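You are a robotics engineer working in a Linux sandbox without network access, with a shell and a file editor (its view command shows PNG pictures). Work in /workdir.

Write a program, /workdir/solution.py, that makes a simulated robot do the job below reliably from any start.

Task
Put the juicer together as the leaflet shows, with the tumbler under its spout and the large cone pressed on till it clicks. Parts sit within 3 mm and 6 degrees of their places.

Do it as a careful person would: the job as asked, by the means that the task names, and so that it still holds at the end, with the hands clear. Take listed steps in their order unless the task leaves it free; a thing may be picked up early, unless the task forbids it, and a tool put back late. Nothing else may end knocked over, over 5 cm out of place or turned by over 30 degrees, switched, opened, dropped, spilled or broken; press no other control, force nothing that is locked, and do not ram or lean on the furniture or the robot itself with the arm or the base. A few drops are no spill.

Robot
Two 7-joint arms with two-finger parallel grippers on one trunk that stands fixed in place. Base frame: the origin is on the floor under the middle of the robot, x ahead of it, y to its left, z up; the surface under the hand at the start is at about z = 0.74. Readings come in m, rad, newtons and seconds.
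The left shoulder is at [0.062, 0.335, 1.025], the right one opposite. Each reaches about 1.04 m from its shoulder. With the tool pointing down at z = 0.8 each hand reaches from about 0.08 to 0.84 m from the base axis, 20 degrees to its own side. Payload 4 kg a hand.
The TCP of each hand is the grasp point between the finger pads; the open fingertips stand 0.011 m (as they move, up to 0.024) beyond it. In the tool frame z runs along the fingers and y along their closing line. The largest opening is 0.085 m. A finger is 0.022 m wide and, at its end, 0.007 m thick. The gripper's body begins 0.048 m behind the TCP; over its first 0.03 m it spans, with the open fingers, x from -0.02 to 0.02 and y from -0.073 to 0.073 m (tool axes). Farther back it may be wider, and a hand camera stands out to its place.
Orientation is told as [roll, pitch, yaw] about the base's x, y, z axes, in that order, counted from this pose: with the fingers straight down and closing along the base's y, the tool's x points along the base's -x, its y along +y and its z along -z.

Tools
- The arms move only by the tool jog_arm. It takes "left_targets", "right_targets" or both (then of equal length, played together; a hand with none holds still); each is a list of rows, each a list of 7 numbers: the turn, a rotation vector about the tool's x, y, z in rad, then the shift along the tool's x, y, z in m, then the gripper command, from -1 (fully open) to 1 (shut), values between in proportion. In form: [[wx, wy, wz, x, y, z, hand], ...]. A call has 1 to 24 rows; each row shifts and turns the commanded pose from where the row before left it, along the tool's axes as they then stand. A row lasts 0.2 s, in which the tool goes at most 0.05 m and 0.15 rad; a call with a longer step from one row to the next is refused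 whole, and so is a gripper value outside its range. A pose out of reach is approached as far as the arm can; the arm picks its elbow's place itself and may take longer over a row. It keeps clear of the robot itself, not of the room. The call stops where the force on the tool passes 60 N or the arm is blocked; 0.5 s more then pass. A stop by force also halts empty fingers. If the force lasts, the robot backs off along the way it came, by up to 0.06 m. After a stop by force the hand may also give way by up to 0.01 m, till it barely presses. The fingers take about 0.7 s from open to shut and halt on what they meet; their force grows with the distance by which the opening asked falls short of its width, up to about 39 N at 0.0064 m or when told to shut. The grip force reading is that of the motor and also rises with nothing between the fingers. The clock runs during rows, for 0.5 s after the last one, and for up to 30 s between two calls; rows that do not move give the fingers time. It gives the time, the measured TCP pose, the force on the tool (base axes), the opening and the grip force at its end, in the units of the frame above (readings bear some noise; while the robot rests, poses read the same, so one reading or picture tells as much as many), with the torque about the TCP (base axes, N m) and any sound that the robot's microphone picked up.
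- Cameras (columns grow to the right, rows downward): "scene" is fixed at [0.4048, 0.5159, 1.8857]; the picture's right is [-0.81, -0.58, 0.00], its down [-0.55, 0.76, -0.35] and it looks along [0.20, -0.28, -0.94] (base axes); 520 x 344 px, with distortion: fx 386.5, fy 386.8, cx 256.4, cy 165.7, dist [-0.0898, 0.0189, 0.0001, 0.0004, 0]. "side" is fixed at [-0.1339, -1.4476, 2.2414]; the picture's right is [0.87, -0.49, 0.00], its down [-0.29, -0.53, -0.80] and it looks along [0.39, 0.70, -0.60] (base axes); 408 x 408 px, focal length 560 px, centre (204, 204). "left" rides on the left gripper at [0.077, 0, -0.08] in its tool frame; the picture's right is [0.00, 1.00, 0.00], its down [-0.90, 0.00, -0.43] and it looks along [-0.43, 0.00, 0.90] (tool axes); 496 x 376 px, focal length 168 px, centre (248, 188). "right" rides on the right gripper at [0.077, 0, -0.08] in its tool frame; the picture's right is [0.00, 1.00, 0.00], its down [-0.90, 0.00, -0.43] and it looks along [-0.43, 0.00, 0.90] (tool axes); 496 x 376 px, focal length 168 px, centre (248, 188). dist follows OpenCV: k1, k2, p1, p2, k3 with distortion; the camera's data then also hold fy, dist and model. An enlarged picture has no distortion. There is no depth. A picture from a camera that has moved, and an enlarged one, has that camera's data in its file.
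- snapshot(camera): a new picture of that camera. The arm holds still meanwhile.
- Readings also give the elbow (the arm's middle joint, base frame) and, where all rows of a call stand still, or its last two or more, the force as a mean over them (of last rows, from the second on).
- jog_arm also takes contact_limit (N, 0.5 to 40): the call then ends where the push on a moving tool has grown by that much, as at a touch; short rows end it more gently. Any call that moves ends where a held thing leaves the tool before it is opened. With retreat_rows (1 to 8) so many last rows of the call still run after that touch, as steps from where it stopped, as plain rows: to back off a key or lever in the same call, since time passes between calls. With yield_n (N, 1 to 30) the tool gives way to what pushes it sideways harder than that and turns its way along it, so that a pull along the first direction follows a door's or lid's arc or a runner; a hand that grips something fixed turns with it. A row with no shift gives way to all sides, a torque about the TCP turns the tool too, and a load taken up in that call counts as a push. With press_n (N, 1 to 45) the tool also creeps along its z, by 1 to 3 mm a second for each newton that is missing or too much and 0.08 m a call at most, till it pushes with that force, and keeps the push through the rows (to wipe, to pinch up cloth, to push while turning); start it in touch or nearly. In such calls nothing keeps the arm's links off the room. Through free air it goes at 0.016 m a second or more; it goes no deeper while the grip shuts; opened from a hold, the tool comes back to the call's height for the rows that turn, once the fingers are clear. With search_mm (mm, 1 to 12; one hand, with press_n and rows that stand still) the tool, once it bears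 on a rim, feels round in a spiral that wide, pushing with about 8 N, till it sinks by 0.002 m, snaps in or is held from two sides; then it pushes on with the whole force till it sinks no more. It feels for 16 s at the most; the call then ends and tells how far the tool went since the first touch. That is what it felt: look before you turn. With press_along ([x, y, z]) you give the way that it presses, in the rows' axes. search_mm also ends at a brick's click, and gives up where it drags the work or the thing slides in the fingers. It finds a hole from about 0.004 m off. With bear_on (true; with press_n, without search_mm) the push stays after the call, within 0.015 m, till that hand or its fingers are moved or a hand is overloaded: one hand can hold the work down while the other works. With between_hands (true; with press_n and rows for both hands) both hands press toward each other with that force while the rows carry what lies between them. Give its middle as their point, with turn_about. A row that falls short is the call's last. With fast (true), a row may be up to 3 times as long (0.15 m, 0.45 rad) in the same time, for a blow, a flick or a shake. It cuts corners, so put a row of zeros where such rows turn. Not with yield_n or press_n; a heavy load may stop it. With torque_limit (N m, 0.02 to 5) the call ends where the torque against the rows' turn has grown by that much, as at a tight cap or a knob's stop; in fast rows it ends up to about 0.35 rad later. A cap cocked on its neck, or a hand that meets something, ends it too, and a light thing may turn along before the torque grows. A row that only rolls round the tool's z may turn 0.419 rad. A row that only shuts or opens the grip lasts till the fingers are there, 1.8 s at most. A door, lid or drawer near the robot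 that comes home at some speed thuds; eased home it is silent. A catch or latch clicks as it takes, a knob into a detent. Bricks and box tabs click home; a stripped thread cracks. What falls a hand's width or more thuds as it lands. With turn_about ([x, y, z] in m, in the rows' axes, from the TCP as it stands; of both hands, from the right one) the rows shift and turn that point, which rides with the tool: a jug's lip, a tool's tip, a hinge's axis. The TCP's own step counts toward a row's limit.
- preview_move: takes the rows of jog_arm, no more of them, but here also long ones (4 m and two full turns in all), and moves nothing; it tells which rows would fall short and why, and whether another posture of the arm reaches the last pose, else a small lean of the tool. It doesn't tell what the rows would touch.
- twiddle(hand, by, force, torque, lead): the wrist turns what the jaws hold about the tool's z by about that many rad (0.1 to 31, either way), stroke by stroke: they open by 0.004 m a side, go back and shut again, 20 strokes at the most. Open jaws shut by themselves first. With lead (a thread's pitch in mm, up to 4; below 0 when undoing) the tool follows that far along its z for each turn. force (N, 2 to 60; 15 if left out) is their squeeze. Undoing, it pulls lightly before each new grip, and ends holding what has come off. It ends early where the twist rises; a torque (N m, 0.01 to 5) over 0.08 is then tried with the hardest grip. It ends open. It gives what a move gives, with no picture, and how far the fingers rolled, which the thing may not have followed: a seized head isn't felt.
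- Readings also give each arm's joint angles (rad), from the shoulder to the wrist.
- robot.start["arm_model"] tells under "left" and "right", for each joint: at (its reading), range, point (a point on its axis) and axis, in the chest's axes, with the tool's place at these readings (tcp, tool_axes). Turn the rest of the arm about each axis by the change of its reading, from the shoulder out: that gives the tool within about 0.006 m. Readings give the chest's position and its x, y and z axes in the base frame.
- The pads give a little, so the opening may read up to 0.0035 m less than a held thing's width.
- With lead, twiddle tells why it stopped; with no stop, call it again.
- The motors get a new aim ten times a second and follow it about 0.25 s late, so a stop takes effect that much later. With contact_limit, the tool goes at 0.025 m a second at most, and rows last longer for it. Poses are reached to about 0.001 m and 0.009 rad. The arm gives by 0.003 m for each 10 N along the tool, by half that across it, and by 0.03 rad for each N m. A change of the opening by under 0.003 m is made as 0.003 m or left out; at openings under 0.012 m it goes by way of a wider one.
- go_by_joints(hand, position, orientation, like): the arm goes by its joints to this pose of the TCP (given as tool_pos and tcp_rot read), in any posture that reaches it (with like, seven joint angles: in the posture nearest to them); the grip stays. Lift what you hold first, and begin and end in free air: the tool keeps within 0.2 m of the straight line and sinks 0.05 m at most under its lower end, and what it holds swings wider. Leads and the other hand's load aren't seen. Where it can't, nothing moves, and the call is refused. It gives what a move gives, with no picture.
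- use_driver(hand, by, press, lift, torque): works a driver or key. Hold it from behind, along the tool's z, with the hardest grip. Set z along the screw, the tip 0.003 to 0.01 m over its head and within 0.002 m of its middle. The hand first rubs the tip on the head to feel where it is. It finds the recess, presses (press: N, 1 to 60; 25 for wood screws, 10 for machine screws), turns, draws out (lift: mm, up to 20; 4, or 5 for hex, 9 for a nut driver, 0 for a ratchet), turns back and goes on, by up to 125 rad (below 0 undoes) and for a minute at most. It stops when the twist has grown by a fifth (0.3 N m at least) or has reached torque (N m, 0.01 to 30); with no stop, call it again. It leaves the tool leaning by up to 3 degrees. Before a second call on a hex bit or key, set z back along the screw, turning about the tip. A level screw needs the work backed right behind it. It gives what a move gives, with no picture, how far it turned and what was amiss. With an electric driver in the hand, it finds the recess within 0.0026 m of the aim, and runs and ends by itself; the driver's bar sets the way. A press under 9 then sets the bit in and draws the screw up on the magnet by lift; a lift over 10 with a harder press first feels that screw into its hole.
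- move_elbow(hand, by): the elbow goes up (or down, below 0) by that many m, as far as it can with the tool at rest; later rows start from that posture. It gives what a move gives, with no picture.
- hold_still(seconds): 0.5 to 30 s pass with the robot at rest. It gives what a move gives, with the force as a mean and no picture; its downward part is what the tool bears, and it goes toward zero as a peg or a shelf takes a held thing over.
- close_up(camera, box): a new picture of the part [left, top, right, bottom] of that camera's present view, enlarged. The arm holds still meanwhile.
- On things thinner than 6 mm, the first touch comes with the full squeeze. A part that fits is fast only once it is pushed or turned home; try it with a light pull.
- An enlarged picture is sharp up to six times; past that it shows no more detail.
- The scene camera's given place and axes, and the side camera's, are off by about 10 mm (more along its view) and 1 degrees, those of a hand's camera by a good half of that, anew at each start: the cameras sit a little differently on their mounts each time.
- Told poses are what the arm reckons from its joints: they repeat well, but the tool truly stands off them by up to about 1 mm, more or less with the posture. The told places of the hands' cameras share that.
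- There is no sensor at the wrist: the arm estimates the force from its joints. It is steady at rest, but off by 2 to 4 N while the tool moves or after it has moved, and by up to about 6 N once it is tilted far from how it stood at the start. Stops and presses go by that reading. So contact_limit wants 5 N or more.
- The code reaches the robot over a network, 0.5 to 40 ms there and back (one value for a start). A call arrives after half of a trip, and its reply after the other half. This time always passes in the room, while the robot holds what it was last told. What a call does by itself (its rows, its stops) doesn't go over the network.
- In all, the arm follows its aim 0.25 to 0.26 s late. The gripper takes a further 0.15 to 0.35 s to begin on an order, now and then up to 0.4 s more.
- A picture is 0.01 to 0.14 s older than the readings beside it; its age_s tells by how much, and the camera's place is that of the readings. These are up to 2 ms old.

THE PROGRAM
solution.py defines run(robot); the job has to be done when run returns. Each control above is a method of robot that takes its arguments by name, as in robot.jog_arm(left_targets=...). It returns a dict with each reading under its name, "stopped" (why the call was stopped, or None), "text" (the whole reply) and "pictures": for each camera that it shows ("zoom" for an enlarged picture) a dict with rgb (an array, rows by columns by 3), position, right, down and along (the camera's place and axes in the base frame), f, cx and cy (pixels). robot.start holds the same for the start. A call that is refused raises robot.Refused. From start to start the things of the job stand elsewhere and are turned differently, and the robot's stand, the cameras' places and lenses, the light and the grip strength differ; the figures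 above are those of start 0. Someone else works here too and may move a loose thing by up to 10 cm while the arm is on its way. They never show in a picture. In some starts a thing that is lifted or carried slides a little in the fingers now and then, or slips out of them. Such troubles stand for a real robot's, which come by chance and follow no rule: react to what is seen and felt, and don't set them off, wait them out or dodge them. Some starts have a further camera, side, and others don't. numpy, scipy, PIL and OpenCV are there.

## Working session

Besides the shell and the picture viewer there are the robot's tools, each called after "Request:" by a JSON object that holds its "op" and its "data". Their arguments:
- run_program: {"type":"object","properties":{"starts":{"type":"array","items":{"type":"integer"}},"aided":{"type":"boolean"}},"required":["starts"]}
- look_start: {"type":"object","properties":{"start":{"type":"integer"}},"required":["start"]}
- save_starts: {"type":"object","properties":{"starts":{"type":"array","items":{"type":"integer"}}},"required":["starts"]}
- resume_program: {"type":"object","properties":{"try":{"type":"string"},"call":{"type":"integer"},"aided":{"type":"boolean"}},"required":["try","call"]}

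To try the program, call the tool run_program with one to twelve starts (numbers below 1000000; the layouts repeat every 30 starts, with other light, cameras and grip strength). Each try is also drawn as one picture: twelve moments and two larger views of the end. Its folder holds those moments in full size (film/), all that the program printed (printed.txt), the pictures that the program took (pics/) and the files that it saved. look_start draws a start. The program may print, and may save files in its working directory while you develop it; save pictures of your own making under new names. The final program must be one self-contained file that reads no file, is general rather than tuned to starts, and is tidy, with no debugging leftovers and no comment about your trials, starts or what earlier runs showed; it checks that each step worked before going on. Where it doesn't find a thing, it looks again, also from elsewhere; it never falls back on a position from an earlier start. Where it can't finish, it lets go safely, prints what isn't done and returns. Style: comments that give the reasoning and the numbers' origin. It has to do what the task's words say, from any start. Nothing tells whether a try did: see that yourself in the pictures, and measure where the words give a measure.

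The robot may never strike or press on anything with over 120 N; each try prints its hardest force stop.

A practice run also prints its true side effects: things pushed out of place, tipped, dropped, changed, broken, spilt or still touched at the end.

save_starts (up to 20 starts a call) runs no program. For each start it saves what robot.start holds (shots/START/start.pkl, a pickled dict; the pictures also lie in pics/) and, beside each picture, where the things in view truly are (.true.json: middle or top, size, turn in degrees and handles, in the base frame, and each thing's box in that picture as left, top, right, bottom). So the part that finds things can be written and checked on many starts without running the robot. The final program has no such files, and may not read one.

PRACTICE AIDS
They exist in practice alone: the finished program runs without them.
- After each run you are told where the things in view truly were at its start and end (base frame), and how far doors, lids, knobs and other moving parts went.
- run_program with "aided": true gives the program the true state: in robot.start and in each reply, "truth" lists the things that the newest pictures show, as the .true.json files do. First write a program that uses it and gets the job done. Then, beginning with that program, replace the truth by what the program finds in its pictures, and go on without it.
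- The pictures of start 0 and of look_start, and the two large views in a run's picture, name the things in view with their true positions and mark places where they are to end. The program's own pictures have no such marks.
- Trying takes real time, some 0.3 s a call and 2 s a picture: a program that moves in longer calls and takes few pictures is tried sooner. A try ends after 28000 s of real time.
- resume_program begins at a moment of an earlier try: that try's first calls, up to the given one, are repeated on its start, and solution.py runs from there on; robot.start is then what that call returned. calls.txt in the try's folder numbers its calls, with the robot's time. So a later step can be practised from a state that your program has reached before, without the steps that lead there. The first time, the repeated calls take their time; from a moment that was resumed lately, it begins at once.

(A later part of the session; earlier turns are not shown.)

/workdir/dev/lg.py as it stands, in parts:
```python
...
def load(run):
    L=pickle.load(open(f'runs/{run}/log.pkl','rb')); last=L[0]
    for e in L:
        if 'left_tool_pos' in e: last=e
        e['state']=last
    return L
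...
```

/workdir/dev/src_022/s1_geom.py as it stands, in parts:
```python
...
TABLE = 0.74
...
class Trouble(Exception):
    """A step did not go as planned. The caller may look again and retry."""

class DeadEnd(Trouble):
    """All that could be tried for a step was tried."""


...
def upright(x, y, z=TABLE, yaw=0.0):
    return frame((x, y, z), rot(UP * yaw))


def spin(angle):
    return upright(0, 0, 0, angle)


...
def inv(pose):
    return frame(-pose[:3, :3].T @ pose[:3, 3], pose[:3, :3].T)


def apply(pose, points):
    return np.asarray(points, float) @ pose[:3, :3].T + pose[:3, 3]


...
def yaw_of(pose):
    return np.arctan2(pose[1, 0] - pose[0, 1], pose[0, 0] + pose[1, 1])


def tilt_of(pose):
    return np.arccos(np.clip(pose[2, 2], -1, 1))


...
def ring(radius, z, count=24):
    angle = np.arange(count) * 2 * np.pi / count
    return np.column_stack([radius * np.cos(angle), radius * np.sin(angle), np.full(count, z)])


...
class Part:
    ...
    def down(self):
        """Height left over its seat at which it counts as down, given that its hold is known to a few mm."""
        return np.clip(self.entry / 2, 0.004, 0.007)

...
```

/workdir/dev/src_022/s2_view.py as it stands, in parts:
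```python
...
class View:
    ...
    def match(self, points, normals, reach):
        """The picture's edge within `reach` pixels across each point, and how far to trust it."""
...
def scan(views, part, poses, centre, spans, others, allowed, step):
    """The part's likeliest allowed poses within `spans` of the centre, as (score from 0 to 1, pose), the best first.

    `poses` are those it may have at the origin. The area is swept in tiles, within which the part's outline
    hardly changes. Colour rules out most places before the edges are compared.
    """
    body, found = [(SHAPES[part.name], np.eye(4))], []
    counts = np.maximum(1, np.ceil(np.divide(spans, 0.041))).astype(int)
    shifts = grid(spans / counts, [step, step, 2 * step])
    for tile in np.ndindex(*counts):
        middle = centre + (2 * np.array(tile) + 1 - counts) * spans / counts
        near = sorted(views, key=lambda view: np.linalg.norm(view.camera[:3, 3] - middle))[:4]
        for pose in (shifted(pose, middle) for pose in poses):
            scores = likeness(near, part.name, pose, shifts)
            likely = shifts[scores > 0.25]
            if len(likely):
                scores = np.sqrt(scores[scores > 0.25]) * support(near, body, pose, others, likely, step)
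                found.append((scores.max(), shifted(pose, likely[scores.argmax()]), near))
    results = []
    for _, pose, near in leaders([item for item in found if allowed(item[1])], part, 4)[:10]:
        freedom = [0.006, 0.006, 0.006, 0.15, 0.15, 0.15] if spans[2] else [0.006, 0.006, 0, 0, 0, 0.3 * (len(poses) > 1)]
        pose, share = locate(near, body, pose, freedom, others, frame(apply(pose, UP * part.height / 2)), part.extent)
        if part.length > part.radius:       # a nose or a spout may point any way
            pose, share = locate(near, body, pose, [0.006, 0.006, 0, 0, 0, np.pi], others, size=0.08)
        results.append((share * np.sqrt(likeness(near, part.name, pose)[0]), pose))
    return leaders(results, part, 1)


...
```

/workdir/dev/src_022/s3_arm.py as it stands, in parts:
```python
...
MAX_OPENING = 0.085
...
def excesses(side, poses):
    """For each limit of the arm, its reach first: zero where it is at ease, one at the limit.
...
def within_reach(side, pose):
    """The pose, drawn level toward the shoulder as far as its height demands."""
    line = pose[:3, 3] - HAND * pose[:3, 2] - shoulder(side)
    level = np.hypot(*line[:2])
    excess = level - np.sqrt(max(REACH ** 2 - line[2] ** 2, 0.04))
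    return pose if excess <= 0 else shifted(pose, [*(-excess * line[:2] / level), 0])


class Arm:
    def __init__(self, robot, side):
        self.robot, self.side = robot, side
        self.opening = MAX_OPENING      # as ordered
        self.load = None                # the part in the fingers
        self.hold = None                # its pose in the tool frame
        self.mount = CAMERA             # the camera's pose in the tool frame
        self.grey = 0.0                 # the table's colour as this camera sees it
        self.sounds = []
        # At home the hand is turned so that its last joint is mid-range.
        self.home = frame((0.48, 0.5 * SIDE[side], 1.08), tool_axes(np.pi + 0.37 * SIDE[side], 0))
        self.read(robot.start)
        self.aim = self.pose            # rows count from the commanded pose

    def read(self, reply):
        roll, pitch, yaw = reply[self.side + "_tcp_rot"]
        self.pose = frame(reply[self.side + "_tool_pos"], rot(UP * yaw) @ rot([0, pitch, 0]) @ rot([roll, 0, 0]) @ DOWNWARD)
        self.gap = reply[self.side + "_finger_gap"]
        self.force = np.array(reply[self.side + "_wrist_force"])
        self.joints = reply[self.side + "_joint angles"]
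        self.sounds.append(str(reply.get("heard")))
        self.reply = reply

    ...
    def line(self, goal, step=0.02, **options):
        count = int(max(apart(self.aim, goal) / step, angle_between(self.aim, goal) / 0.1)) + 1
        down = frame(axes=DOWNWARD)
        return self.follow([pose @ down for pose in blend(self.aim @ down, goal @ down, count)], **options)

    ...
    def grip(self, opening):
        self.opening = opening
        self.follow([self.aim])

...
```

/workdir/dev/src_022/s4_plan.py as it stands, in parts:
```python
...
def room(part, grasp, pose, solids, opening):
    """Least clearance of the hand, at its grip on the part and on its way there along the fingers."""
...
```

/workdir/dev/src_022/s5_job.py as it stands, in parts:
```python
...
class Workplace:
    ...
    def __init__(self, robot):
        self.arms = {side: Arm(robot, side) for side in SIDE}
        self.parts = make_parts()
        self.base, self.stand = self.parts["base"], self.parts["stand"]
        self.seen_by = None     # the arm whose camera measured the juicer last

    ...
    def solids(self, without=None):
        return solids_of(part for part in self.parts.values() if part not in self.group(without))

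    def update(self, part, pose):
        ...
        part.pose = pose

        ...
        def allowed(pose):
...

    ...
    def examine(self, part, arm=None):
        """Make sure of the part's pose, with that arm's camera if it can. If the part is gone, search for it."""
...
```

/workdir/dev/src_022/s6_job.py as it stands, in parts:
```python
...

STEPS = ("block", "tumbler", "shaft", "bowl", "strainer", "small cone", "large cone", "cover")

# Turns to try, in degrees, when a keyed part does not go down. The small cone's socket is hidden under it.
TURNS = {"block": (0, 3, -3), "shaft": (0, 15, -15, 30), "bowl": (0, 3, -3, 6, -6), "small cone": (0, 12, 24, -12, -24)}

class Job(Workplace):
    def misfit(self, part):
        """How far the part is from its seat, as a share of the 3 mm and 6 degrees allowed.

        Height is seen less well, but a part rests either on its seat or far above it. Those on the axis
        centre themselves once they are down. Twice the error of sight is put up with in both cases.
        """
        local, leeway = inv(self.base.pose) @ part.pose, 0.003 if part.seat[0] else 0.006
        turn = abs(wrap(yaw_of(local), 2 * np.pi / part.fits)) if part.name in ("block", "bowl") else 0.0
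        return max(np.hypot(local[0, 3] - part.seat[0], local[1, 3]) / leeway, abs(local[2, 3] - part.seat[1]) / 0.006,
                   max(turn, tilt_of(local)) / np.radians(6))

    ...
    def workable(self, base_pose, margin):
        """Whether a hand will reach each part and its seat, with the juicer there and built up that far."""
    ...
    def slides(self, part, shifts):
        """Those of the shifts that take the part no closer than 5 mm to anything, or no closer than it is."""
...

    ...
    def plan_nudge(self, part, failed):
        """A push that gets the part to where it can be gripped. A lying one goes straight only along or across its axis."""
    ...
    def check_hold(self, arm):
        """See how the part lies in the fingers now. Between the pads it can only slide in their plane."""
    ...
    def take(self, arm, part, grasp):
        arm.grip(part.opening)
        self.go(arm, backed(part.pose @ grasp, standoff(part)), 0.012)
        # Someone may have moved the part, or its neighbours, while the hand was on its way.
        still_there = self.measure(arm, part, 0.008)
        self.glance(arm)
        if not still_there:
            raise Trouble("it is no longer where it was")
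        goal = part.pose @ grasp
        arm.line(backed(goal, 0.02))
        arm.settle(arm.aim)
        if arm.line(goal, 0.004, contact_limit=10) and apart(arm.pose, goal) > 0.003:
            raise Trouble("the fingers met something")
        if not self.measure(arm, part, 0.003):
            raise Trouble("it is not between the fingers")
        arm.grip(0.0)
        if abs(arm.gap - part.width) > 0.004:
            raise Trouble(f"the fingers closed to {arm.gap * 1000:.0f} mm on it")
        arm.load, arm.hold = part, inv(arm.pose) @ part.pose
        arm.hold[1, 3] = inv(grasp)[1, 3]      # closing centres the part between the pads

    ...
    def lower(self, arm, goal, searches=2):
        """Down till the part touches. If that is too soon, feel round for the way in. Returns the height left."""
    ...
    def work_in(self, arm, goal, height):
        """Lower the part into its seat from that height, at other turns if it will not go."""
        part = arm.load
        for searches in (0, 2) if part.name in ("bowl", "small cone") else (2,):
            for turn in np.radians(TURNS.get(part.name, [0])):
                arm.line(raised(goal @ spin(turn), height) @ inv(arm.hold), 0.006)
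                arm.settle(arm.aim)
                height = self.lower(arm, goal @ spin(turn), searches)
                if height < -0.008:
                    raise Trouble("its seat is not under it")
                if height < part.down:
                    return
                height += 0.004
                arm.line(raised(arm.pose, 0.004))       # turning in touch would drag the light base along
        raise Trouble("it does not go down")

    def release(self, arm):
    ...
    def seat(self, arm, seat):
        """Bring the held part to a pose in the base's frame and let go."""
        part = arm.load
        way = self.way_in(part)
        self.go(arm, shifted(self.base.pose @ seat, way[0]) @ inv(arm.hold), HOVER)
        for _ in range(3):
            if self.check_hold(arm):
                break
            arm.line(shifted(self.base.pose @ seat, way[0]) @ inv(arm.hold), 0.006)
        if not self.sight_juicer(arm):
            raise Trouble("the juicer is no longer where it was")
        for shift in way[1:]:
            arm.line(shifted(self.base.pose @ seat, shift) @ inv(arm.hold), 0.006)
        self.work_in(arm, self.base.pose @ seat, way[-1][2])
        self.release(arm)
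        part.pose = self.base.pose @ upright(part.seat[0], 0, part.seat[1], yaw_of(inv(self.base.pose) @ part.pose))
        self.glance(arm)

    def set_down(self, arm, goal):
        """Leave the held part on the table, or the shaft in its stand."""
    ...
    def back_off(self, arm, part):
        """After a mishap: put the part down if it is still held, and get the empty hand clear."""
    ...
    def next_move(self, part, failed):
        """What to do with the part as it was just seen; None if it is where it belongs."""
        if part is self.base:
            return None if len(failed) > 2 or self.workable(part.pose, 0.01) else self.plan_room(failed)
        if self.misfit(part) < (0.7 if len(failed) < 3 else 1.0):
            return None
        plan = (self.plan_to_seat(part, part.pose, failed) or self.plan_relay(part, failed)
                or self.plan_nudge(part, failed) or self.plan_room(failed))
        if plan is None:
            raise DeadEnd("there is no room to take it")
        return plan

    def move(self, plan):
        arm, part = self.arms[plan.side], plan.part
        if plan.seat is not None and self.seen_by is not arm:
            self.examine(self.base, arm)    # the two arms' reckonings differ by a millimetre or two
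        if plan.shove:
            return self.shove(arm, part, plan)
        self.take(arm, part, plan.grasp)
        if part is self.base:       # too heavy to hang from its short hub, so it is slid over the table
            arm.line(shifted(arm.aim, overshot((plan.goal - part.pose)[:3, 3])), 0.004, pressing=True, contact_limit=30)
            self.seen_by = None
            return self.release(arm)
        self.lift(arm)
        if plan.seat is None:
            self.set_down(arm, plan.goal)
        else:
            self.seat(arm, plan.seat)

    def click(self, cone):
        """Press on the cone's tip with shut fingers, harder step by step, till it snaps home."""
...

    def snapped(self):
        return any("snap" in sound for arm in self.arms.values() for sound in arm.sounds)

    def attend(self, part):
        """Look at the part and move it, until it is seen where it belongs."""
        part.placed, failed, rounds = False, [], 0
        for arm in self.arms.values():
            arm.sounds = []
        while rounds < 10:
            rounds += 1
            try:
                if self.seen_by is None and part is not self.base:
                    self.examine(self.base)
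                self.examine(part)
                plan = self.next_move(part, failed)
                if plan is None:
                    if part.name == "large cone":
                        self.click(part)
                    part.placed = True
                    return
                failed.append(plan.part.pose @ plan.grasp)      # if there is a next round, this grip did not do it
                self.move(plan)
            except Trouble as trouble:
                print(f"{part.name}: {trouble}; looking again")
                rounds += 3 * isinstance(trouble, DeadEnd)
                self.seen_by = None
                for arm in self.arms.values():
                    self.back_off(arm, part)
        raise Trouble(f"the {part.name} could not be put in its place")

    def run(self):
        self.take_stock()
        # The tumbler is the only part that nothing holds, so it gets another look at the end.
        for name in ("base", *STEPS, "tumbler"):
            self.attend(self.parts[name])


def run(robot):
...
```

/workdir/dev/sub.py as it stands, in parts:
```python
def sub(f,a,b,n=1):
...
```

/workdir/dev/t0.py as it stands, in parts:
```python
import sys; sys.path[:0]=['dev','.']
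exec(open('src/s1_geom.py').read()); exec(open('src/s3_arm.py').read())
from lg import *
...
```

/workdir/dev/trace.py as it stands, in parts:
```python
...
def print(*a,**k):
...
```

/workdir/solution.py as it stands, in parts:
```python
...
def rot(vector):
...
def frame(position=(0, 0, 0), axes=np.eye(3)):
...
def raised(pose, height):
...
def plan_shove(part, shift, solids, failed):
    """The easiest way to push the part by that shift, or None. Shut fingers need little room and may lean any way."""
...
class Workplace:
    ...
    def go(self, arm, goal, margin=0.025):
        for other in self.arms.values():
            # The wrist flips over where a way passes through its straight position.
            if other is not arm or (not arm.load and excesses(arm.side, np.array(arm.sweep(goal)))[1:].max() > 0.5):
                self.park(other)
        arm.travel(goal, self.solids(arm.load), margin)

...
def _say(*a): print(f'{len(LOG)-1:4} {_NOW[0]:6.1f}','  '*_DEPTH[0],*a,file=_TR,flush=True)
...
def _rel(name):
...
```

Request:
{"op": "run_program", "data": {"starts": [60,61,63,66,67,71,73,74,75,77,78,79], "aided": true}}

```text
start 60: the program ran to its end; ended at 609 s after 369 calls; force stops 0; side effects: none; picture: runs/022_start60/film.png
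truly, at the start (base frame, m): juicer base middle [0.512, 0.249, 0.8], turned -129.0 degrees; drip block middle [0.554, 0.512, 0.748], turned 106.0 degrees; amber tumbler middle [0.511, 0.037, 0.774], turned 72.0 degrees; drive shaft middle [0.703, -0.175, 0.777], turned -106.0 degrees; juice bowl middle [0.771, 0.332, 0.764], turned -113.0 degrees; pulp strainer middle [0.922, -0.063, 0.76], turned 162.0 degrees; small cone middle [0.734, 0.052, 0.764], turned -164.0 degrees; dust cover middle [0.761, 0.569, 0.78], turned 136.0 degrees; large cone middle [0.623, 0.053, 0.771], turned 48.0 degrees
truly, at the end (base frame, m): juicer base middle [0.512, 0.249, 0.8], turned -129.0 degrees; drip block middle [0.453, 0.295, 0.762], turned -129.0 degrees; amber tumbler middle [0.453, 0.295, 0.804], turned 93.0 degrees; drive shaft middle [0.54, 0.226, 0.878], turned -68.0 degrees; juice bowl middle [0.527, 0.237, 0.869], turned -129.0 degrees; pulp strainer middle [0.541, 0.226, 0.89], turned -113.0 degrees; small cone middle [0.54, 0.226, 0.9], turned -128.0 degrees; dust cover middle [0.541, 0.226, 0.936], turned 98.0 degrees; large cone middle [0.54, 0.226, 0.907], turned 67.0 degrees

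start 61: the program ran to its end; ended at 653 s after 416 calls; force stops 0; side effects: none; picture: runs/022_start61/film.png
truly, at the start (base frame, m): juicer base middle [0.677, -0.091, 0.8], turned -91.0 degrees; drip block middle [0.446, 0.046, 0.748], turned -11.0 degrees; amber tumbler middle [0.447, -0.048, 0.774], turned -117.0 degrees; drive shaft middle [0.497, -0.259, 0.777], turned -96.0 degrees; juice bowl middle [0.738, 0.116, 0.764], turned 73.0 degrees; pulp strainer middle [0.881, -0.283, 0.76], turned -82.0 degrees; small cone middle [0.475, 0.165, 0.764], turned 135.0 degrees; dust cover middle [0.611, 0.326, 0.78], turned 20.0 degrees; large cone middle [0.63, -0.37, 0.771], turned -132.0 degrees; shaft stand middle [0.497, -0.259, 0.749], turned -96.0 degrees
truly, at the end (base frame, m): juicer base middle [0.677, -0.091, 0.8], turned -91.0 degrees; drip block middle [0.604, -0.09, 0.762], turned 90.0 degrees; amber tumbler middle [0.603, -0.088, 0.804], turned -131.0 degrees; drive shaft middle [0.713, -0.091, 0.878], turned -31.0 degrees; juice bowl middle [0.698, -0.091, 0.869], turned -90.0 degrees; pulp strainer middle [0.714, -0.091, 0.89], turned -68.0 degrees; small cone middle [0.713, -0.091, 0.9], turned 149.0 degrees; dust cover middle [0.713, -0.091, 0.936], turned -98.0 degrees; large cone middle [0.713, -0.091, 0.907], turned -150.0 degrees; shaft stand middle [0.497, -0.259, 0.749], turned -96.0 degrees

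start 63: the program ran to its end; ended at 598 s after 364 calls; force stops 0; side effects: none; picture: runs/022_start63/film.png
truly, at the start (base frame, m): juicer base middle [0.637, 0.071, 0.8], turned -84.0 degrees; drip block middle [0.412, 0.211, 0.748], turned -5.0 degrees; amber tumbler middle [0.522, 0.183, 0.774], turned -80.0 degrees; drive shaft middle [0.491, -0.056, 0.777], turned -85.0 degrees; juice bowl middle [0.686, 0.284, 0.764], turned -109.0 degrees; pulp strainer middle [0.802, -0.114, 0.76], turned -113.0 degrees; small cone middle [0.408, 0.315, 0.764], turned 86.0 degrees; dust cover middle [0.683, 0.463, 0.78], turned -92.0 degrees; large cone middle [0.645, -0.248, 0.771], turned 86.0 degrees; shaft stand middle [0.491, -0.056, 0.749], turned -85.0 degrees
truly, at the end (base frame, m): juicer base middle [0.637, 0.071, 0.8], turned -84.0 degrees; drip block middle [0.564, 0.063, 0.762], turned -84.0 degrees; amber tumbler middle [0.564, 0.063, 0.804], turned -88.0 degrees; drive shaft middle [0.673, 0.075, 0.878], turned -84.0 degrees; juice bowl middle [0.658, 0.073, 0.869], turned -82.0 degrees; pulp strainer middle [0.673, 0.075, 0.89], turned -91.0 degrees; small cone middle [0.673, 0.075, 0.9], turned 156.0 degrees; dust cover middle [0.672, 0.075, 0.936], turned -131.0 degrees; large cone middle [0.673, 0.075, 0.907], turned 66.0 degrees

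start 66: the program ran to its end; ended at 567 s after 361 calls; force stops 0; side effects: none; picture: runs/022_start66/film.png
truly, at the start (base frame, m): juicer base middle [0.718, 0.098, 0.8], turned -84.0 degrees; drip block middle [0.536, 0.134, 0.748], turned -159.0 degrees; amber tumbler middle [0.567, -0.281, 0.774], turned -25.0 degrees; drive shaft middle [0.625, -0.165, 0.777], turned -75.0 degrees; juice bowl middle [0.752, 0.301, 0.764], turned -107.0 degrees; pulp strainer middle [0.864, -0.1, 0.76], turned -59.0 degrees; small cone middle [0.535, 0.253, 0.764], turned -129.0 degrees; dust cover middle [0.509, 0.445, 0.78], turned -168.0 degrees; large cone middle [0.681, -0.045, 0.771], turned 12.0 degrees; shaft stand middle [0.625, -0.165, 0.749], turned -75.0 degrees
truly, at the end (base frame, m): juicer base middle [0.718, 0.098, 0.8], turned -84.0 degrees; drip block middle [0.645, 0.089, 0.762], turned 96.0 degrees; amber tumbler middle [0.643, 0.09, 0.804], turned 41.0 degrees; drive shaft middle [0.754, 0.102, 0.878], turned -23.0 degrees; juice bowl middle [0.737, 0.1, 0.869], turned -85.0 degrees; pulp strainer middle [0.754, 0.102, 0.89], turned -37.0 degrees; small cone middle [0.754, 0.102, 0.9], turned -82.0 degrees; dust cover middle [0.753, 0.103, 0.936], turned -133.0 degrees; large cone middle [0.754, 0.102, 0.907], turned 18.0 degrees

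start 67: the program ran to its end; ended at 568 s after 361 calls; force stops 0; side effects: none; picture: runs/022_start67/film.png
truly, at the start (base frame, m): juicer base middle [0.635, 0.013, 0.8], turned -89.0 degrees; drip block middle [0.488, -0.14, 0.748], turned 83.0 degrees; amber tumbler middle [0.378, -0.208, 0.774], turned -152.0 degrees; drive shaft middle [0.537, -0.218, 0.777], turned -102.0 degrees; juice bowl middle [0.657, 0.223, 0.764], turned -98.0 degrees; pulp strainer middle [0.863, -0.103, 0.76], turned -83.0 degrees; small cone middle [0.79, 0.035, 0.764], turned -79.0 degrees; dust cover middle [0.616, 0.426, 0.78], turned -128.0 degrees; large cone middle [0.643, -0.291, 0.771], turned -40.0 degrees; shaft stand middle [0.537, -0.218, 0.749], turned -102.0 degrees
truly, at the end (base frame, m): juicer base middle [0.597, 0.015, 0.8], turned -89.0 degrees; drip block middle [0.522, 0.014, 0.762], turned 91.0 degrees; amber tumbler middle [0.523, 0.013, 0.804], turned -120.0 degrees; drive shaft middle [0.633, 0.016, 0.878], turned -89.0 degrees; juice bowl middle [0.617, 0.015, 0.869], turned -89.0 degrees; pulp strainer middle [0.632, 0.016, 0.89], turned -67.0 degrees; small cone middle [0.633, 0.016, 0.9], turned -89.0 degrees; dust cover middle [0.633, 0.017, 0.936], turned -156.0 degrees; large cone middle [0.633, 0.016, 0.907], turned -13.0 degrees; shaft stand middle [0.537, -0.218, 0.749], turned -102.0 degrees

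start 71: the program ran to its end; ended at 497 s after 329 calls; force stops 0; side effects: none; picture: runs/022_start71/film.png
truly, at the start (base frame, m): juicer base middle [0.648, 0.09, 0.8], turned -89.0 degrees; drip block middle [0.466, 0.177, 0.748], turned 118.0 degrees; amber tumbler middle [0.365, 0.07, 0.774], turned -140.0 degrees; drive shaft middle [0.521, -0.15, 0.777], turned -110.0 degrees; juice bowl middle [0.7, 0.278, 0.764], turned -111.0 degrees; pulp strainer middle [0.7, -0.108, 0.76], turned -98.0 degrees; small cone middle [0.428, 0.371, 0.764], turned -82.0 degrees; dust cover middle [0.623, 0.561, 0.78], turned -73.0 degrees; large cone middle [0.486, -0.242, 0.771], turned -174.0 degrees; shaft stand middle [0.521, -0.15, 0.749], turned -110.0 degrees
truly, at the end (base frame, m): juicer base middle [0.648, 0.09, 0.8], turned -89.0 degrees; drip block middle [0.574, 0.088, 0.762], turned 91.0 degrees; amber tumbler middle [0.575, 0.089, 0.804], turned -124.0 degrees; drive shaft middle [0.684, 0.091, 0.878], turned -90.0 degrees; juice bowl middle [0.669, 0.09, 0.869], turned -90.0 degrees; pulp strainer middle [0.685, 0.091, 0.89], turned -82.0 degrees; small cone middle [0.684, 0.091, 0.9], turned 150.0 degrees; dust cover middle [0.684, 0.091, 0.936], turned -116.0 degrees; large cone middle [0.684, 0.091, 0.907], turned -148.0 degrees

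start 73: the program ran to its end; ended at 562 s after 344 calls; force stops 0; side effects: none; picture: runs/022_start73/film.png
truly, at the start (base frame, m): juicer base middle [0.623, -0.068, 0.8], turned -94.0 degrees; drip block middle [0.463, 0.247, 0.748], turned -83.0 degrees; amber tumbler middle [0.449, 0.02, 0.774], turned -10.0 degrees; drive shaft middle [0.527, -0.245, 0.777], turned -109.0 degrees; juice bowl middle [0.689, 0.124, 0.764], turned -113.0 degrees; pulp strainer middle [0.696, -0.294, 0.76], turned 50.0 degrees; small cone middle [0.552, 0.177, 0.764], turned -6.0 degrees; dust cover middle [0.73, 0.343, 0.78], turned -70.0 degrees; large cone middle [0.497, -0.405, 0.771], turned 33.0 degrees; shaft stand middle [0.527, -0.245, 0.749], turned -109.0 degrees
truly, at the end (base frame, m): juicer base middle [0.623, -0.068, 0.8], turned -94.0 degrees; drip block middle [0.55, -0.062, 0.762], turned -94.0 degrees; amber tumbler middle [0.549, -0.062, 0.804], turned -14.0 degrees; drive shaft middle [0.659, -0.071, 0.878], turned -94.0 degrees; juice bowl middle [0.643, -0.069, 0.869], turned -95.0 degrees; pulp strainer middle [0.658, -0.07, 0.89], turned 76.0 degrees; small cone middle [0.66, -0.07, 0.9], turned -34.0 degrees; dust cover middle [0.657, -0.071, 0.936], turned -118.0 degrees; large cone middle [0.66, -0.07, 0.907], turned 11.0 degrees; shaft stand middle [0.526, -0.245, 0.749], turned -109.0 degrees

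start 74: the program ran to its end; ended at 1152 s after 456 calls; force stops 0; side effects: none; picture: runs/022_start74/film.png
truly, at the start (base frame, m): juicer base middle [0.672, 0.149, 0.8], turned -86.0 degrees; drip block middle [0.497, 0.303, 0.748], turned 48.0 degrees; amber tumbler middle [0.725, -0.22, 0.774], turned 167.0 degrees; drive shaft middle [0.473, -0.028, 0.777], turned -84.0 degrees; juice bowl middle [0.696, 0.358, 0.764], turned -112.0 degrees; pulp strainer middle [0.807, -0.063, 0.76], turned 180.0 degrees; small cone middle [0.533, 0.45, 0.764], turned 32.0 degrees; dust cover middle [0.664, 0.573, 0.78], turned 117.0 degrees; large cone middle [0.64, -0.014, 0.771], turned 146.0 degrees; shaft stand middle [0.473, -0.028, 0.749], turned -84.0 degrees
truly, at the end (base frame, m): juicer base middle [0.672, 0.149, 0.8], turned -86.0 degrees; drip block middle [0.598, 0.143, 0.762], turned -86.0 degrees; amber tumbler middle [0.598, 0.143, 0.804], turned -159.0 degrees; drive shaft middle [0.708, 0.151, 0.878], turned -85.0 degrees; juice bowl middle [0.694, 0.15, 0.876], turned -81.0 degrees; pulp strainer middle [0.761, -0.037, 0.76], turned 162.0 degrees; small cone middle [0.533, 0.45, 0.764], turned 32.0 degrees; dust cover middle [0.664, 0.573, 0.78], turned 117.0 degrees; large cone middle [0.64, -0.014, 0.771], turned 146.0 degrees
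Stopped: the strainer could not be put in its place. Not in place: strainer, small cone, large cone, cover

start 75: the program ran to its end; ended at 612 s after 369 calls; force stops 0; side effects: none; picture: runs/022_start75/film.png
truly, at the start (base frame, m): juicer base middle [0.642, 0.135, 0.8], turned -92.0 degrees; drip block middle [0.449, 0.097, 0.748], turned 153.0 degrees; amber tumbler middle [0.722, -0.265, 0.774], turned -81.0 degrees; drive shaft middle [0.607, -0.14, 0.777], turned -84.0 degrees; juice bowl middle [0.708, 0.33, 0.764], turned -119.0 degrees; pulp strainer middle [0.783, -0.076, 0.76], turned 5.0 degrees; small cone middle [0.551, 0.279, 0.764], turned -123.0 degrees; dust cover middle [0.733, 0.553, 0.78], turned 71.0 degrees; large cone middle [0.485, -0.03, 0.771], turned 119.0 degrees; shaft stand middle [0.607, -0.14, 0.749], turned -84.0 degrees
truly, at the end (base frame, m): juicer base middle [0.642, 0.135, 0.8], turned -92.0 degrees; drip block middle [0.568, 0.136, 0.762], turned -91.0 degrees; amber tumbler middle [0.568, 0.137, 0.804], turned -38.0 degrees; drive shaft middle [0.678, 0.134, 0.878], turned -91.0 degrees; juice bowl middle [0.662, 0.134, 0.869], turned -90.0 degrees; pulp strainer middle [0.677, 0.134, 0.89], turned 19.0 degrees; small cone middle [0.678, 0.134, 0.9], turned -150.0 degrees; dust cover middle [0.677, 0.133, 0.936], turned 41.0 degrees; large cone middle [0.678, 0.134, 0.907], turned 157.0 degrees

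start 77: the program ran to its end; ended at 566 s after 354 calls; force stops 0; side effects: none; picture: runs/022_start77/film.png
truly, at the start (base frame, m): juicer base middle [0.654, -0.105, 0.8], turned -122.0 degrees; drip block middle [0.587, 0.108, 0.748], turned -33.0 degrees; amber tumbler middle [0.456, -0.033, 0.774], turned -121.0 degrees; drive shaft middle [0.51, -0.262, 0.777], turned -122.0 degrees; juice bowl middle [0.766, 0.131, 0.764], turned -121.0 degrees; pulp strainer middle [0.677, -0.419, 0.76], turned -41.0 degrees; small cone middle [0.71, 0.332, 0.764], turned -76.0 degrees; dust cover middle [0.587, 0.355, 0.78], turned 177.0 degrees; large cone middle [0.477, -0.389, 0.771], turned -120.0 degrees; shaft stand middle [0.51, -0.262, 0.749], turned -122.0 degrees
truly, at the end (base frame, m): juicer base middle [0.654, -0.105, 0.8], turned -122.0 degrees; drip block middle [0.591, -0.065, 0.762], turned -121.0 degrees; amber tumbler middle [0.592, -0.065, 0.804], turned -138.0 degrees; drive shaft middle [0.685, -0.124, 0.878], turned -122.0 degrees; juice bowl middle [0.672, -0.116, 0.869], turned -121.0 degrees; pulp strainer middle [0.685, -0.124, 0.89], turned -14.0 degrees; small cone middle [0.685, -0.124, 0.9], turned 178.0 degrees; dust cover middle [0.685, -0.124, 0.936], turned 54.0 degrees; large cone middle [0.685, -0.124, 0.907], turned -18.0 degrees; shaft stand middle [0.51, -0.262, 0.749], turned -122.0 degrees

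start 78: the program ran to its end; ended at 626 s after 381 calls; force stops 0; side effects: none; picture: runs/022_start78/film.png
truly, at the start (base frame, m): juicer base middle [0.682, 0.067, 0.8], turned -89.0 degrees; drip block middle [0.479, 0.2, 0.748], turned -142.0 degrees; amber tumbler middle [0.717, -0.094, 0.774], turned -116.0 degrees; drive shaft middle [0.599, -0.155, 0.777], turned -120.0 degrees; juice bowl middle [0.691, 0.294, 0.764], turned -111.0 degrees; pulp strainer middle [0.691, -0.382, 0.76], turned -85.0 degrees; small cone middle [0.501, 0.069, 0.764], turned 151.0 degrees; dust cover middle [0.681, 0.508, 0.78], turned -167.0 degrees; large cone middle [0.64, -0.246, 0.771], turned 76.0 degrees; shaft stand middle [0.599, -0.155, 0.749], turned -120.0 degrees
truly, at the end (base frame, m): juicer base middle [0.682, 0.067, 0.8], turned -89.0 degrees; drip block middle [0.609, 0.067, 0.762], turned 91.0 degrees; amber tumbler middle [0.609, 0.066, 0.804], turned -101.0 degrees; drive shaft middle [0.718, 0.067, 0.878], turned -89.0 degrees; juice bowl middle [0.702, 0.067, 0.869], turned -90.0 degrees; pulp strainer middle [0.717, 0.067, 0.89], turned -84.0 degrees; small cone middle [0.719, 0.067, 0.9], turned 90.0 degrees; dust cover middle [0.717, 0.067, 0.936], turned 163.0 degrees; large cone middle [0.719, 0.067, 0.907], turned 165.0 degrees

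start 79: the program ran to its end; ended at 609 s after 378 calls; force stops 0; side effects: none; picture: runs/022_start79/film.png
truly, at the start (base frame, m): juicer base middle [0.707, 0.053, 0.8], turned -90.0 degrees; drip block middle [0.486, 0.171, 0.748], turned 32.0 degrees; amber tumbler middle [0.467, 0.069, 0.774], turned -31.0 degrees; drive shaft middle [0.515, -0.135, 0.777], turned -47.0 degrees; juice bowl middle [0.739, 0.24, 0.764], turned -112.0 degrees; pulp strainer middle [0.765, -0.193, 0.76], turned -66.0 degrees; small cone middle [0.595, 0.251, 0.764], turned -86.0 degrees; dust cover middle [0.468, 0.406, 0.78], turned -69.0 degrees; large cone middle [0.563, -0.291, 0.771], turned 71.0 degrees; shaft stand middle [0.515, -0.135, 0.749], turned -47.0 degrees
truly, at the end (base frame, m): juicer base middle [0.707, 0.053, 0.8], turned -90.0 degrees; drip block middle [0.633, 0.054, 0.762], turned -90.0 degrees; amber tumbler middle [0.633, 0.054, 0.804], turned -31.0 degrees; drive shaft middle [0.744, 0.053, 0.878], turned -31.0 degrees; juice bowl middle [0.728, 0.053, 0.869], turned -92.0 degrees; pulp strainer middle [0.744, 0.053, 0.89], turned -38.0 degrees; small cone middle [0.744, 0.053, 0.9], turned -151.0 degrees; dust cover middle [0.744, 0.053, 0.936], turned -174.0 degrees; large cone middle [0.744, 0.053, 0.907], turned 106.0 degrees
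```

```bash
cd /workdir; python dev/sum.py 022 7 | cut -c1-125; sed -n '/======== bowl/,$p' runs/022_start74/trace.txt | sed 's/  */ /g' | cut -c1-140 | sed -n '8,42p'
```

```text
## 022_start60 369  609.3  END OK 1.6 real 1443 cpu 124

## 022_start61 416  652.9  END OK 1.7 real 1587 cpu 113
   137 [bowl] plan_relay left cost 0.2 lean 10 goal [700.0 130.0 740.0] tilt 0
   151 [bowl] set_down
   326 confirm1 cover 0.70 tilt 0.0/0 err [1.0 2.6 0.0]
   371 [tumbler] misfit 0.80 TRUE rel [111.0 -0.7 30.0] yaw -40 tilt 0
## 022_start63 364  597.7  END OK 1.1 real 1460 cpu 122
   145 confirm1 bowl 0.80 tilt 0.0/0 err [ 7.6 -1.6 0.0] yaw 0.2
   148 measure1 bowl -0.01 tilt 0.0/0 err [83.6 -5.5 0.0] yaw -0.8
   149 candidates bowl 1 z0 tilt 0.0/0 err [2.3 3.8 0.0] yaw -14.9
   149 [bowl] TROUBLE in take it is no longer where it was
## 022_start66 361  566.7  END OK 1.5 real 1384 cpu 103

## 022_start67 361  568.4  END OK 1.4 real 1369 cpu 112
   34 [base] plan_room left cost 0.2 lean 10 goal [630.3 12.9 740.0] tilt 0
   53 confirm1 base 0.76 tilt 0.5/0 err [-0.3 0.3 -2.8] yaw 1.0
   78 [block] STOP stopped in row 3 (left hand): it sank and bears again, or is held from two sides; the commanded
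## 022_start71 329  496.8  END OK 1.2 real 1245 cpu 96

## 022_start73 344  561.5  END OK 2.0 real 1378 cpu 106

## 022_start74 456 1152.2  END ['bowl', 'strainer', 'small cone', 'large co
   168 [bowl] lower 11.0 F [-1.7 0.2 1.4]
   172 [bowl] lower 5.3 F [-0.8 -0.3 1.1]
   180 confirm1 bowl 0.47 tilt 0.0/5 err [-2.1 -0.5 -7.0] yaw 0.8
   182 [bowl] misfit 0.93 TRUE rel [ -0.9 0.1 103.0] yaw 5 tilt 5
   199 [bowl] lower 10.5 F [-0.5 0.2 2.2]
   205 [bowl] lower 4.8 F [-0.4 0.5 2.5]
   213 confirm1 bowl 0.49 tilt 0.0/5 err [-1.4 2.2 -7.0] yaw -0.8
   ... 64 more
## 022_start75 369  611.7  END OK 1.6 real 1459 cpu 109
   292 check_hold1 large cone 0.43 tilt 0.1/1 err [0.6 1.5 0.1]
## 022_start77 354  566.1  END OK 1.2 real 1418 cpu 107

## 022_start78 381  626.2  END OK 1.6 real 1475 cpu 109

## 022_start79 378  609.3  END OK 1.1 real 1464 cpu 101
   42 candidates tumbler 1 z0 tilt 0.0/0 err [0.3 0.5 0.0]
   47 [block] TROUBLE in take the fingers met something
   56 [block] plan_relay left cost 0.0 lean 0 goal [500.0 210.0 740.0] tilt 0
   69 [block] set_down
 156 255.5 take gap 31.9
 158 256.4 fit check_hold1 bowl 0.69 tilt 0.1/0 err [-0.4 0.4 -0.4] yaw 0.1 moved [-0.0 0.0 0.0]
 158 256.4 seat 
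 161 263.5 fit check_hold1 bowl 0.65 tilt 0.4/0 err [-0.7 0.6 0.0] yaw 0.3 moved [-0.0 0.1 0.0]
 162 263.5 work_in TRUE rel [ 0.1 2.4 184.0] yaw 0 tilt 0
 168 273.7 lower 11.0 F [-1.7 0.2 1.4] 
 172 277.8 lower 5.3 F [-0.8 -0.3 1.1] 
 172 277.8 work_in [0.6 0.5 5.3]
 177 282.8 examine bowl
 179 284.2 fit sight_juicer1 base 0.72 tilt 0.0/0 err [ 0.2 -1.0 -0.0] yaw 0.2 moved [ 0.5 -0.1 0.0]
 180 284.2 fit confirm1 bowl 0.47 tilt 0.0/5 err [-2.1 -0.5 -7.0] yaw 0.8 moved [-0.9 0.6 0.0]
 182 289.3 fit confirm2 bowl 0.76 tilt 5.6/5 err [-0.2 -0.1 -0.3] yaw 0.4 moved [-1.1 -0.3 5.3]
 182 289.3 misfit 0.93 TRUE rel [ -0.9 0.1 103.0] yaw 5 tilt 5
 182 289.3 take left lean 15/10
 185 297.9 fit measure1 bowl 0.81 tilt 5.6/5 err [-0.2 0.2 -0.3] yaw 0.4 moved [-0.0 0.3 0.0]
 189 301.0 fit measure1 bowl 0.65 tilt 5.6/5 err [-0.3 0.3 -0.3] yaw 0.4 moved [-0.2 0.1 0.0]
 190 303.0 take gap 32.9
 192 306.4 fit check_hold1 bowl 0.63 tilt 5.6/5 err [-0.9 0.0 -0.2] yaw 0.4 moved [-0.0 0.0 0.0]
 192 306.4 seat 
 194 308.3 fit check_hold1 bowl 0.71 tilt 0.4/1 err [ 0.2 0.0 -0.8] yaw -0.5 moved [ 0.2 0.0 -0.7]
 195 308.3 work_in TRUE rel [ 0.1 1.1 185.0] yaw 1 tilt 1
 199 317.1 lower 10.5 F [-0.5 0.2 2.2] 
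 205 322.6 lower 4.8 F [-0.4 0.5 2.5] 
 205 322.6 work_in [0.1 0.2 4.8]
 210 328.1 examine bowl
 212 329.7 fit sight_juicer1 base 0.71 tilt 0.0/0 err [ 0.2 -1.1 -0.0] yaw 0.0 moved [ 0.0 -0.1 0.0]
 213 329.7 fit confirm1 bowl 0.49 tilt 0.0/5 err [-1.4 2.2 -7.0] yaw -0.8 moved [-0.5 3.4 0.0]
 215 334.7 fit confirm2 bowl 0.77 tilt 5.5/5 err [-0.3 -0.4 -0.6] yaw 0.4 moved [-1.7 0.4 5.0]
 215 334.7 misfit 0.91 TRUE rel [ -1.0 -0.4 103.0] yaw 3 tilt 5
 215 334.7 take left lean -20/-15
 218 340.4 fit measure1 bowl 0.73 tilt 5.5/5 err [-0.3 -0.2 -0.6] yaw 0.4 moved [-0.0 0.1 0.0]
 225 345.4 fit measure1 bowl 0.73 tilt 5.5/5 err [-0.3 0.1 -0.6] yaw 0.4 moved [-0.0 0.3 0.0]
 226 347.4 take gap 31.9
 228 350.7 fit check_hold1 bowl 0.76 tilt 5.5/5 err [ 0.3 -0.1 -0.2] yaw 0.4 moved [-0.2 0.4 0.0]
 228 350.7 seat 
```

```bash
cd /workdir && cat > /tmp/e8.py <<'EOF'
exec(open('dev/sub.py').read())
f='src/s6_job.py'
sub(f,'''# Turns to try, in degrees, when a keyed part does not go down. The small cone's socket is hidden under it.
''','''# Turns to try, in degrees, when a keyed part does not go down. The steps are less than each key's play: the
# spout, for one, has 2.6 mm in its notch. The small cone's socket is hidden under it.
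''')
sub(f,'"bowl": (0, 3, -3, 6, -6)','"bowl": (0, 2, -2, 4, -4)')
sub(f,'''                height = self.lower(arm, goal @ spin(turn), searches)
                if height < -0.008:
''','''                if self.lower(arm, goal @ spin(turn), searches) > 0.003:
                    self.check_hold(arm)        # bearing on one edge, it may have tipped in the fingers
                height = apply(arm.pose @ arm.hold, ring(part.radius, 0))[:, 2].max() - goal[2, 3]
                if height < -0.008:
''')
sub(f,'''        """How far the part is from its seat, as a share of the 3 mm and 6 degrees allowed.

        Height is seen less well, but a part rests either on its seat or far above it. Those on the axis
        centre themselves once they are down. Twice the error of sight is put up with in both cases.
        """''','''        """How far the part is from its seat, as a share of the 3 mm and 6 degrees allowed.

        Parts on the axis centre themselves once they are down, so more error of sight is put up with there.
        One that is caught on an edge stands at least 5 mm high or 5 degrees aslant.
        """''')
sub(f,'''abs(local[2, 3] - part.seat[1]) / 0.006,
                   max(turn, tilt_of(local)) / np.radians(6))''','''abs(local[2, 3] - part.seat[1]) / 0.0045,
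                   turn / np.radians(6), tilt_of(local) / np.radians(4.5))''')
sub(f,'''            self.seen_by = None
            return self.release(arm)
''','''            self.release(arm)
            self.update(part, upright(*part.pose[:2, 3], TABLE, yaw_of(part.pose)))
            self.seen_by = None
            return
''')
sub(f,'''            raise Trouble("it is no longer where it was")
''','''            raise Trouble("it is no longer where it was")
        if room(part, grasp, part.pose, self.solids(part), part.opening) <= 0:
            raise Trouble("something has come in the way")
''')
EOF
python /tmp/e8.py; grep -h "lower\|work_in" runs/02[12]*/trace.txt | head -0; python - <<'EOF'
import glob,re,collections,numpy as np
D=collections.defaultdict(list); H=collections.defaultdict(list); M=collections.defaultdict(list)
for f in glob.glob('/workdir/runs/02[12]*/trace.txt')+glob.glob('/workdir/runs/01[89]*/trace.txt'):
    for l in open(f):
        t=' '.join(l[12:].split())
        if t.startswith('attend'): p=t.split('= ')[1]
        if t.startswith('lower'): D[p].append(float(t.split()[1]))
        m=re.match(r'work_in TRUE rel \[(.*?)\]',t)
        if m: e=[float(x) for x in m[1].split()]; H[p].append(np.hypot(e[0]-110*(p in('block','tumbler')),e[1]))
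        m=re.match(r'misfit ([\d.]+) TRUE rel \[(.*?)\]',t)
        if m and p in('block','tumbler') and float(m[1])<1.5: e=[float(x) for x in m[2].split()]; M[p].append((float(m[1])*3,np.hypot(e[0]-110,e[1]),e[0]-110,e[1]))
for p in D:
    d=np.array(D[p]); print(p,len(d),np.percentile(d[d<3],[0,50,100]).round(1),sorted(collections.Counter(d[d>=3].round().astype(int).tolist()).items()),'hover err',np.percentile(H[p],[50,90,100]).round(1))
for p in M: m=np.array(M[p]); print(p,np.percentile(m,[0,50,90,100],axis=0).round(1).T)
EOF
```

```text
block 48 [-1.1  0.2  0.8] [] hover err [18.3 21.  22. ]
tumbler 49 [-4.6  0.   1. ] [] hover err [19.  21.5 41.1]
shaft 46 [-0.9  0.   2.5] [(4, 1)] hover err [1.  1.7 2.6]
bowl 50 [-0.6  0.   2.6] [(4, 1), (5, 5), (6, 1), (10, 1), (11, 1), (13, 1), (15, 1)] hover err [1.  1.9 2.4]
strainer 37 [-0.7  0.1  1.8] [] hover err [1.  2.3 3. ]
small cone 102 [-0.3  0.   0.4] [(32, 32), (33, 34)] hover err [1.3 2.2 3.1]
large cone 35 [-1.3 -0.5 -0.1] [] hover err [1.4 2.2 4.1]
cover 30 [-2.4  0.1  1.1] [] hover err [1.2 2.1 2.8]
block [[ 0.1  0.7  1.1  1.5]
 [ 0.   0.8  1.5  1.8]
 [-1.   0.   0.8  1.3]
 [-1.1  0.2  1.4  1.6]]
tumbler [[ 0.1  0.9  1.7  2.5]
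 [ 0.1  1.1  1.6  2.6]
 [-2.   0.   1.2  1.4]
 [-1.7  0.1  1.4  2.6]]
```

```bash
cd /workdir && cat > /tmp/e9.py <<'EOF'
exec(open('dev/sub.py').read())
f='src/s6_job.py'
sub(f,"0.003 if part.seat[0] else 0.006","0.003 if part.seat[0] else 0.007")
sub(f,'''        if self.misfit(part) < (0.7 if len(failed) < 3 else 1.0):
''','''        # The first two tries have to leave a margin for the error of sight.
        if self.misfit(part) < (0.6 if 0 < len(failed) < 3 else 1.0):
''')
s=open(f).read(); a=s.index('    def attend'); b=s.index('    def run(self)')
s=s[:a]+'''    def attend(self, part):
        """Look at the part and move it, until it is seen where it belongs."""
        part.placed, failed, patience = False, [], 10
        while patience > 0:
            patience -= 1
            try:
                if self.seen_by is None and part is not self.base:
                    self.examine(self.base)
                self.examine(part)
                plan = self.next_move(part, failed)
                if plan is None:
                    if part.name == "large cone" and not self.snapped():
                        self.click(part)
                    part.placed = True
                    return
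                failed.append(plan.part.pose @ plan.grasp)      # if there is a next round, this grip did not do it
                self.move(plan)
            except (Trouble, self.robot.Refused) as trouble:
                print(f"{part.name}: {trouble}; looking again")
                patience -= 3 * isinstance(trouble, DeadEnd)
                self.seen_by = None
                for arm in self.arms.values():
                    with suppress(Trouble):
                        self.back_off(arm, part)
                if isinstance(trouble, BadSeat) and part.name in RESTS_ON:
                    self.attend(self.parts[RESTS_ON[part.name]])
        raise Trouble(f"the {part.name} could not be put in its place")

'''+s[b:]
open(f,'w').write(s)
sub(f,'raise Trouble("its seat is not','raise BadSeat("its seat is not')
sub(f,'raise Trouble("it does not go down','raise BadSeat("it does not go down')
sub(f,'''"large cone", "cover")
''','''"large cone", "cover")
RESTS_ON = {"tumbler": "block", "strainer": "bowl", "small cone": "strainer", "large cone": "small cone", "cover": "strainer"}
''')
sub('src/s1_geom.py','''class DeadEnd(''','''class BadSeat(Trouble):
    """What a part was to go on is not as it should be."""


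class DeadEnd(''')
f='src/s5_job.py'
sub(f,"        self.arms = {side","        self.robot = robot\n        self.arms = {side")
sub('src/s2_view.py',"    for tile in np.ndindex(*counts):","    for tile in np.ndindex(*counts) if views else ():")
sub('src/s6_job.py','''        arm.load, arm.hold = part, inv(arm.pose) @ part.pose
''','''        self.clicked &= part.name != "large cone"
        arm.load, arm.hold = part, inv(arm.pose) @ part.pose
''')
EOF
python /tmp/e9.py; grep -h HEARD runs/01[89]*/trace.txt runs/02*/trace.txt | sed 's/.*HEARD//' | sort | uniq -c; grep -h -B2 "HEARD snap" runs/019*/trace.txt runs/02*/trace.txt | awk '{print $3}' | sort | uniq -c
```

```text
     31  snap
     15  thud
     24 
     25 HEARD
     25 click
     25 misfit
```

```bash
cd /workdir && cat > /tmp/e10.py <<'EOF'
exec(open('dev/sub.py').read())
f='src/s6_job.py'
sub(f,'''        self.clicked &= part.name != "large cone"
''','''        for other in self.arms.values():
            other.heard_snap &= part.name != "large cone"
''')
sub(f,'any("snap" in sound for arm in self.arms.values() for sound in arm.sounds)','any(arm.heard_snap for arm in self.arms.values())')
sub(f,'''    def snapped(self):
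''','''    def snapped(self):
        """Whether the large cone has clicked since it was last picked up."""
''')
f='src/s3_arm.py'
sub(f,"self.sounds = []","self.heard_snap = False")
sub(f,'self.sounds.append(str(reply.get("heard")))','self.heard_snap |= "snap" in str(reply.get("heard"))')
EOF
python /tmp/e10.py; cat > dev/sab2.py <<'EOF'


# ---- second saboteur: topples one part in the carry, then forces a nudge; forces one shove of the juicer
_ARMED=[None]; _S={}
_travel=Arm.travel; _follow=Arm.follow
def _travel2(s,*a,**k):
    _ARMED[0]=_S.pop('drop '+s.load.name,None) if s.load else None
    return _travel(s,*a,**k)
def _follow2(s,poses,**k):
    f,_ARMED[0]=_ARMED[0],None
    if f is None: return _follow(s,poses,**k)
    n=max(1,int(round(f*len(poses)))); _follow(s,poses[:n]); p=s.load
    s.line(within_reach(s.side,raised(s.aim,max(0,.9-s.aim[2,3]))))
    c=[s.aim@frame(axes=rot(v)) for v in ring(.9,0,12)]; s.line(min(c,key=lambda q:excesses(s.side,q).max()+(q[2,2]>-.4)))
    p.pose,p.lost,s.load=s.pose@s.hold,True,None
    _say('STOP! dropping',p.name,'at',apply(inv(_JOB[0].base.pose),p.pose[:3,3])*1e3)
    s.grip(MAX_OPENING); s.robot.hold_still(seconds=3); s.robot.snapshot(camera='scene'); _say('STOP! lies',_rel(p.name)); _S['nudge '+p.name]=1
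    s.line(raised(s.aim,.05))
    raise Trouble('it slipped out of the fingers')
Arm.travel=_travel2; Arm.follow=_follow2
_next=Job.next_move
def _next2(s,p,failed):
    if _S.pop('nudge '+p.name,0): return s.plan_nudge(p,failed) or _next(s,p,failed)
    if _S.pop('shove '+p.name,0):
        for sh in s.slides(s.base,_RNG[0].permutation(ring(.06,0,12))):
            pl=plan_shove(s.base,sh,s.solids(s.base),[])
            if pl and s.workable(pl.goal,.02): _say('STOP! shove',sh*1e3); return pl
    return _next(s,p,failed)
Job.next_move=_next2
_init=Job.__init__; _RNG=[0]
def _init2(s,robot):
    _init(s,robot); r=_RNG[0]=np.random.default_rng(int(abs(robot.start['pictures']['scene']['position'][0])*1e7))
    _S['drop '+str(r.choice(['block','tumbler','shaft']))]=r.uniform(.2,.6); _S['drop '+str(r.choice(['small cone','large cone']))]=r.uniform(.2,.5); _S['shove '+str(r.choice(STEPS[3:]))]=1
Job.__init__=_init2
EOF
cp -r src dev/src_023; ./build.sh dev; cat dev/sab2.py >> solution.py; python -m py_compile solution.py
```

```text
1717 solution.py
```

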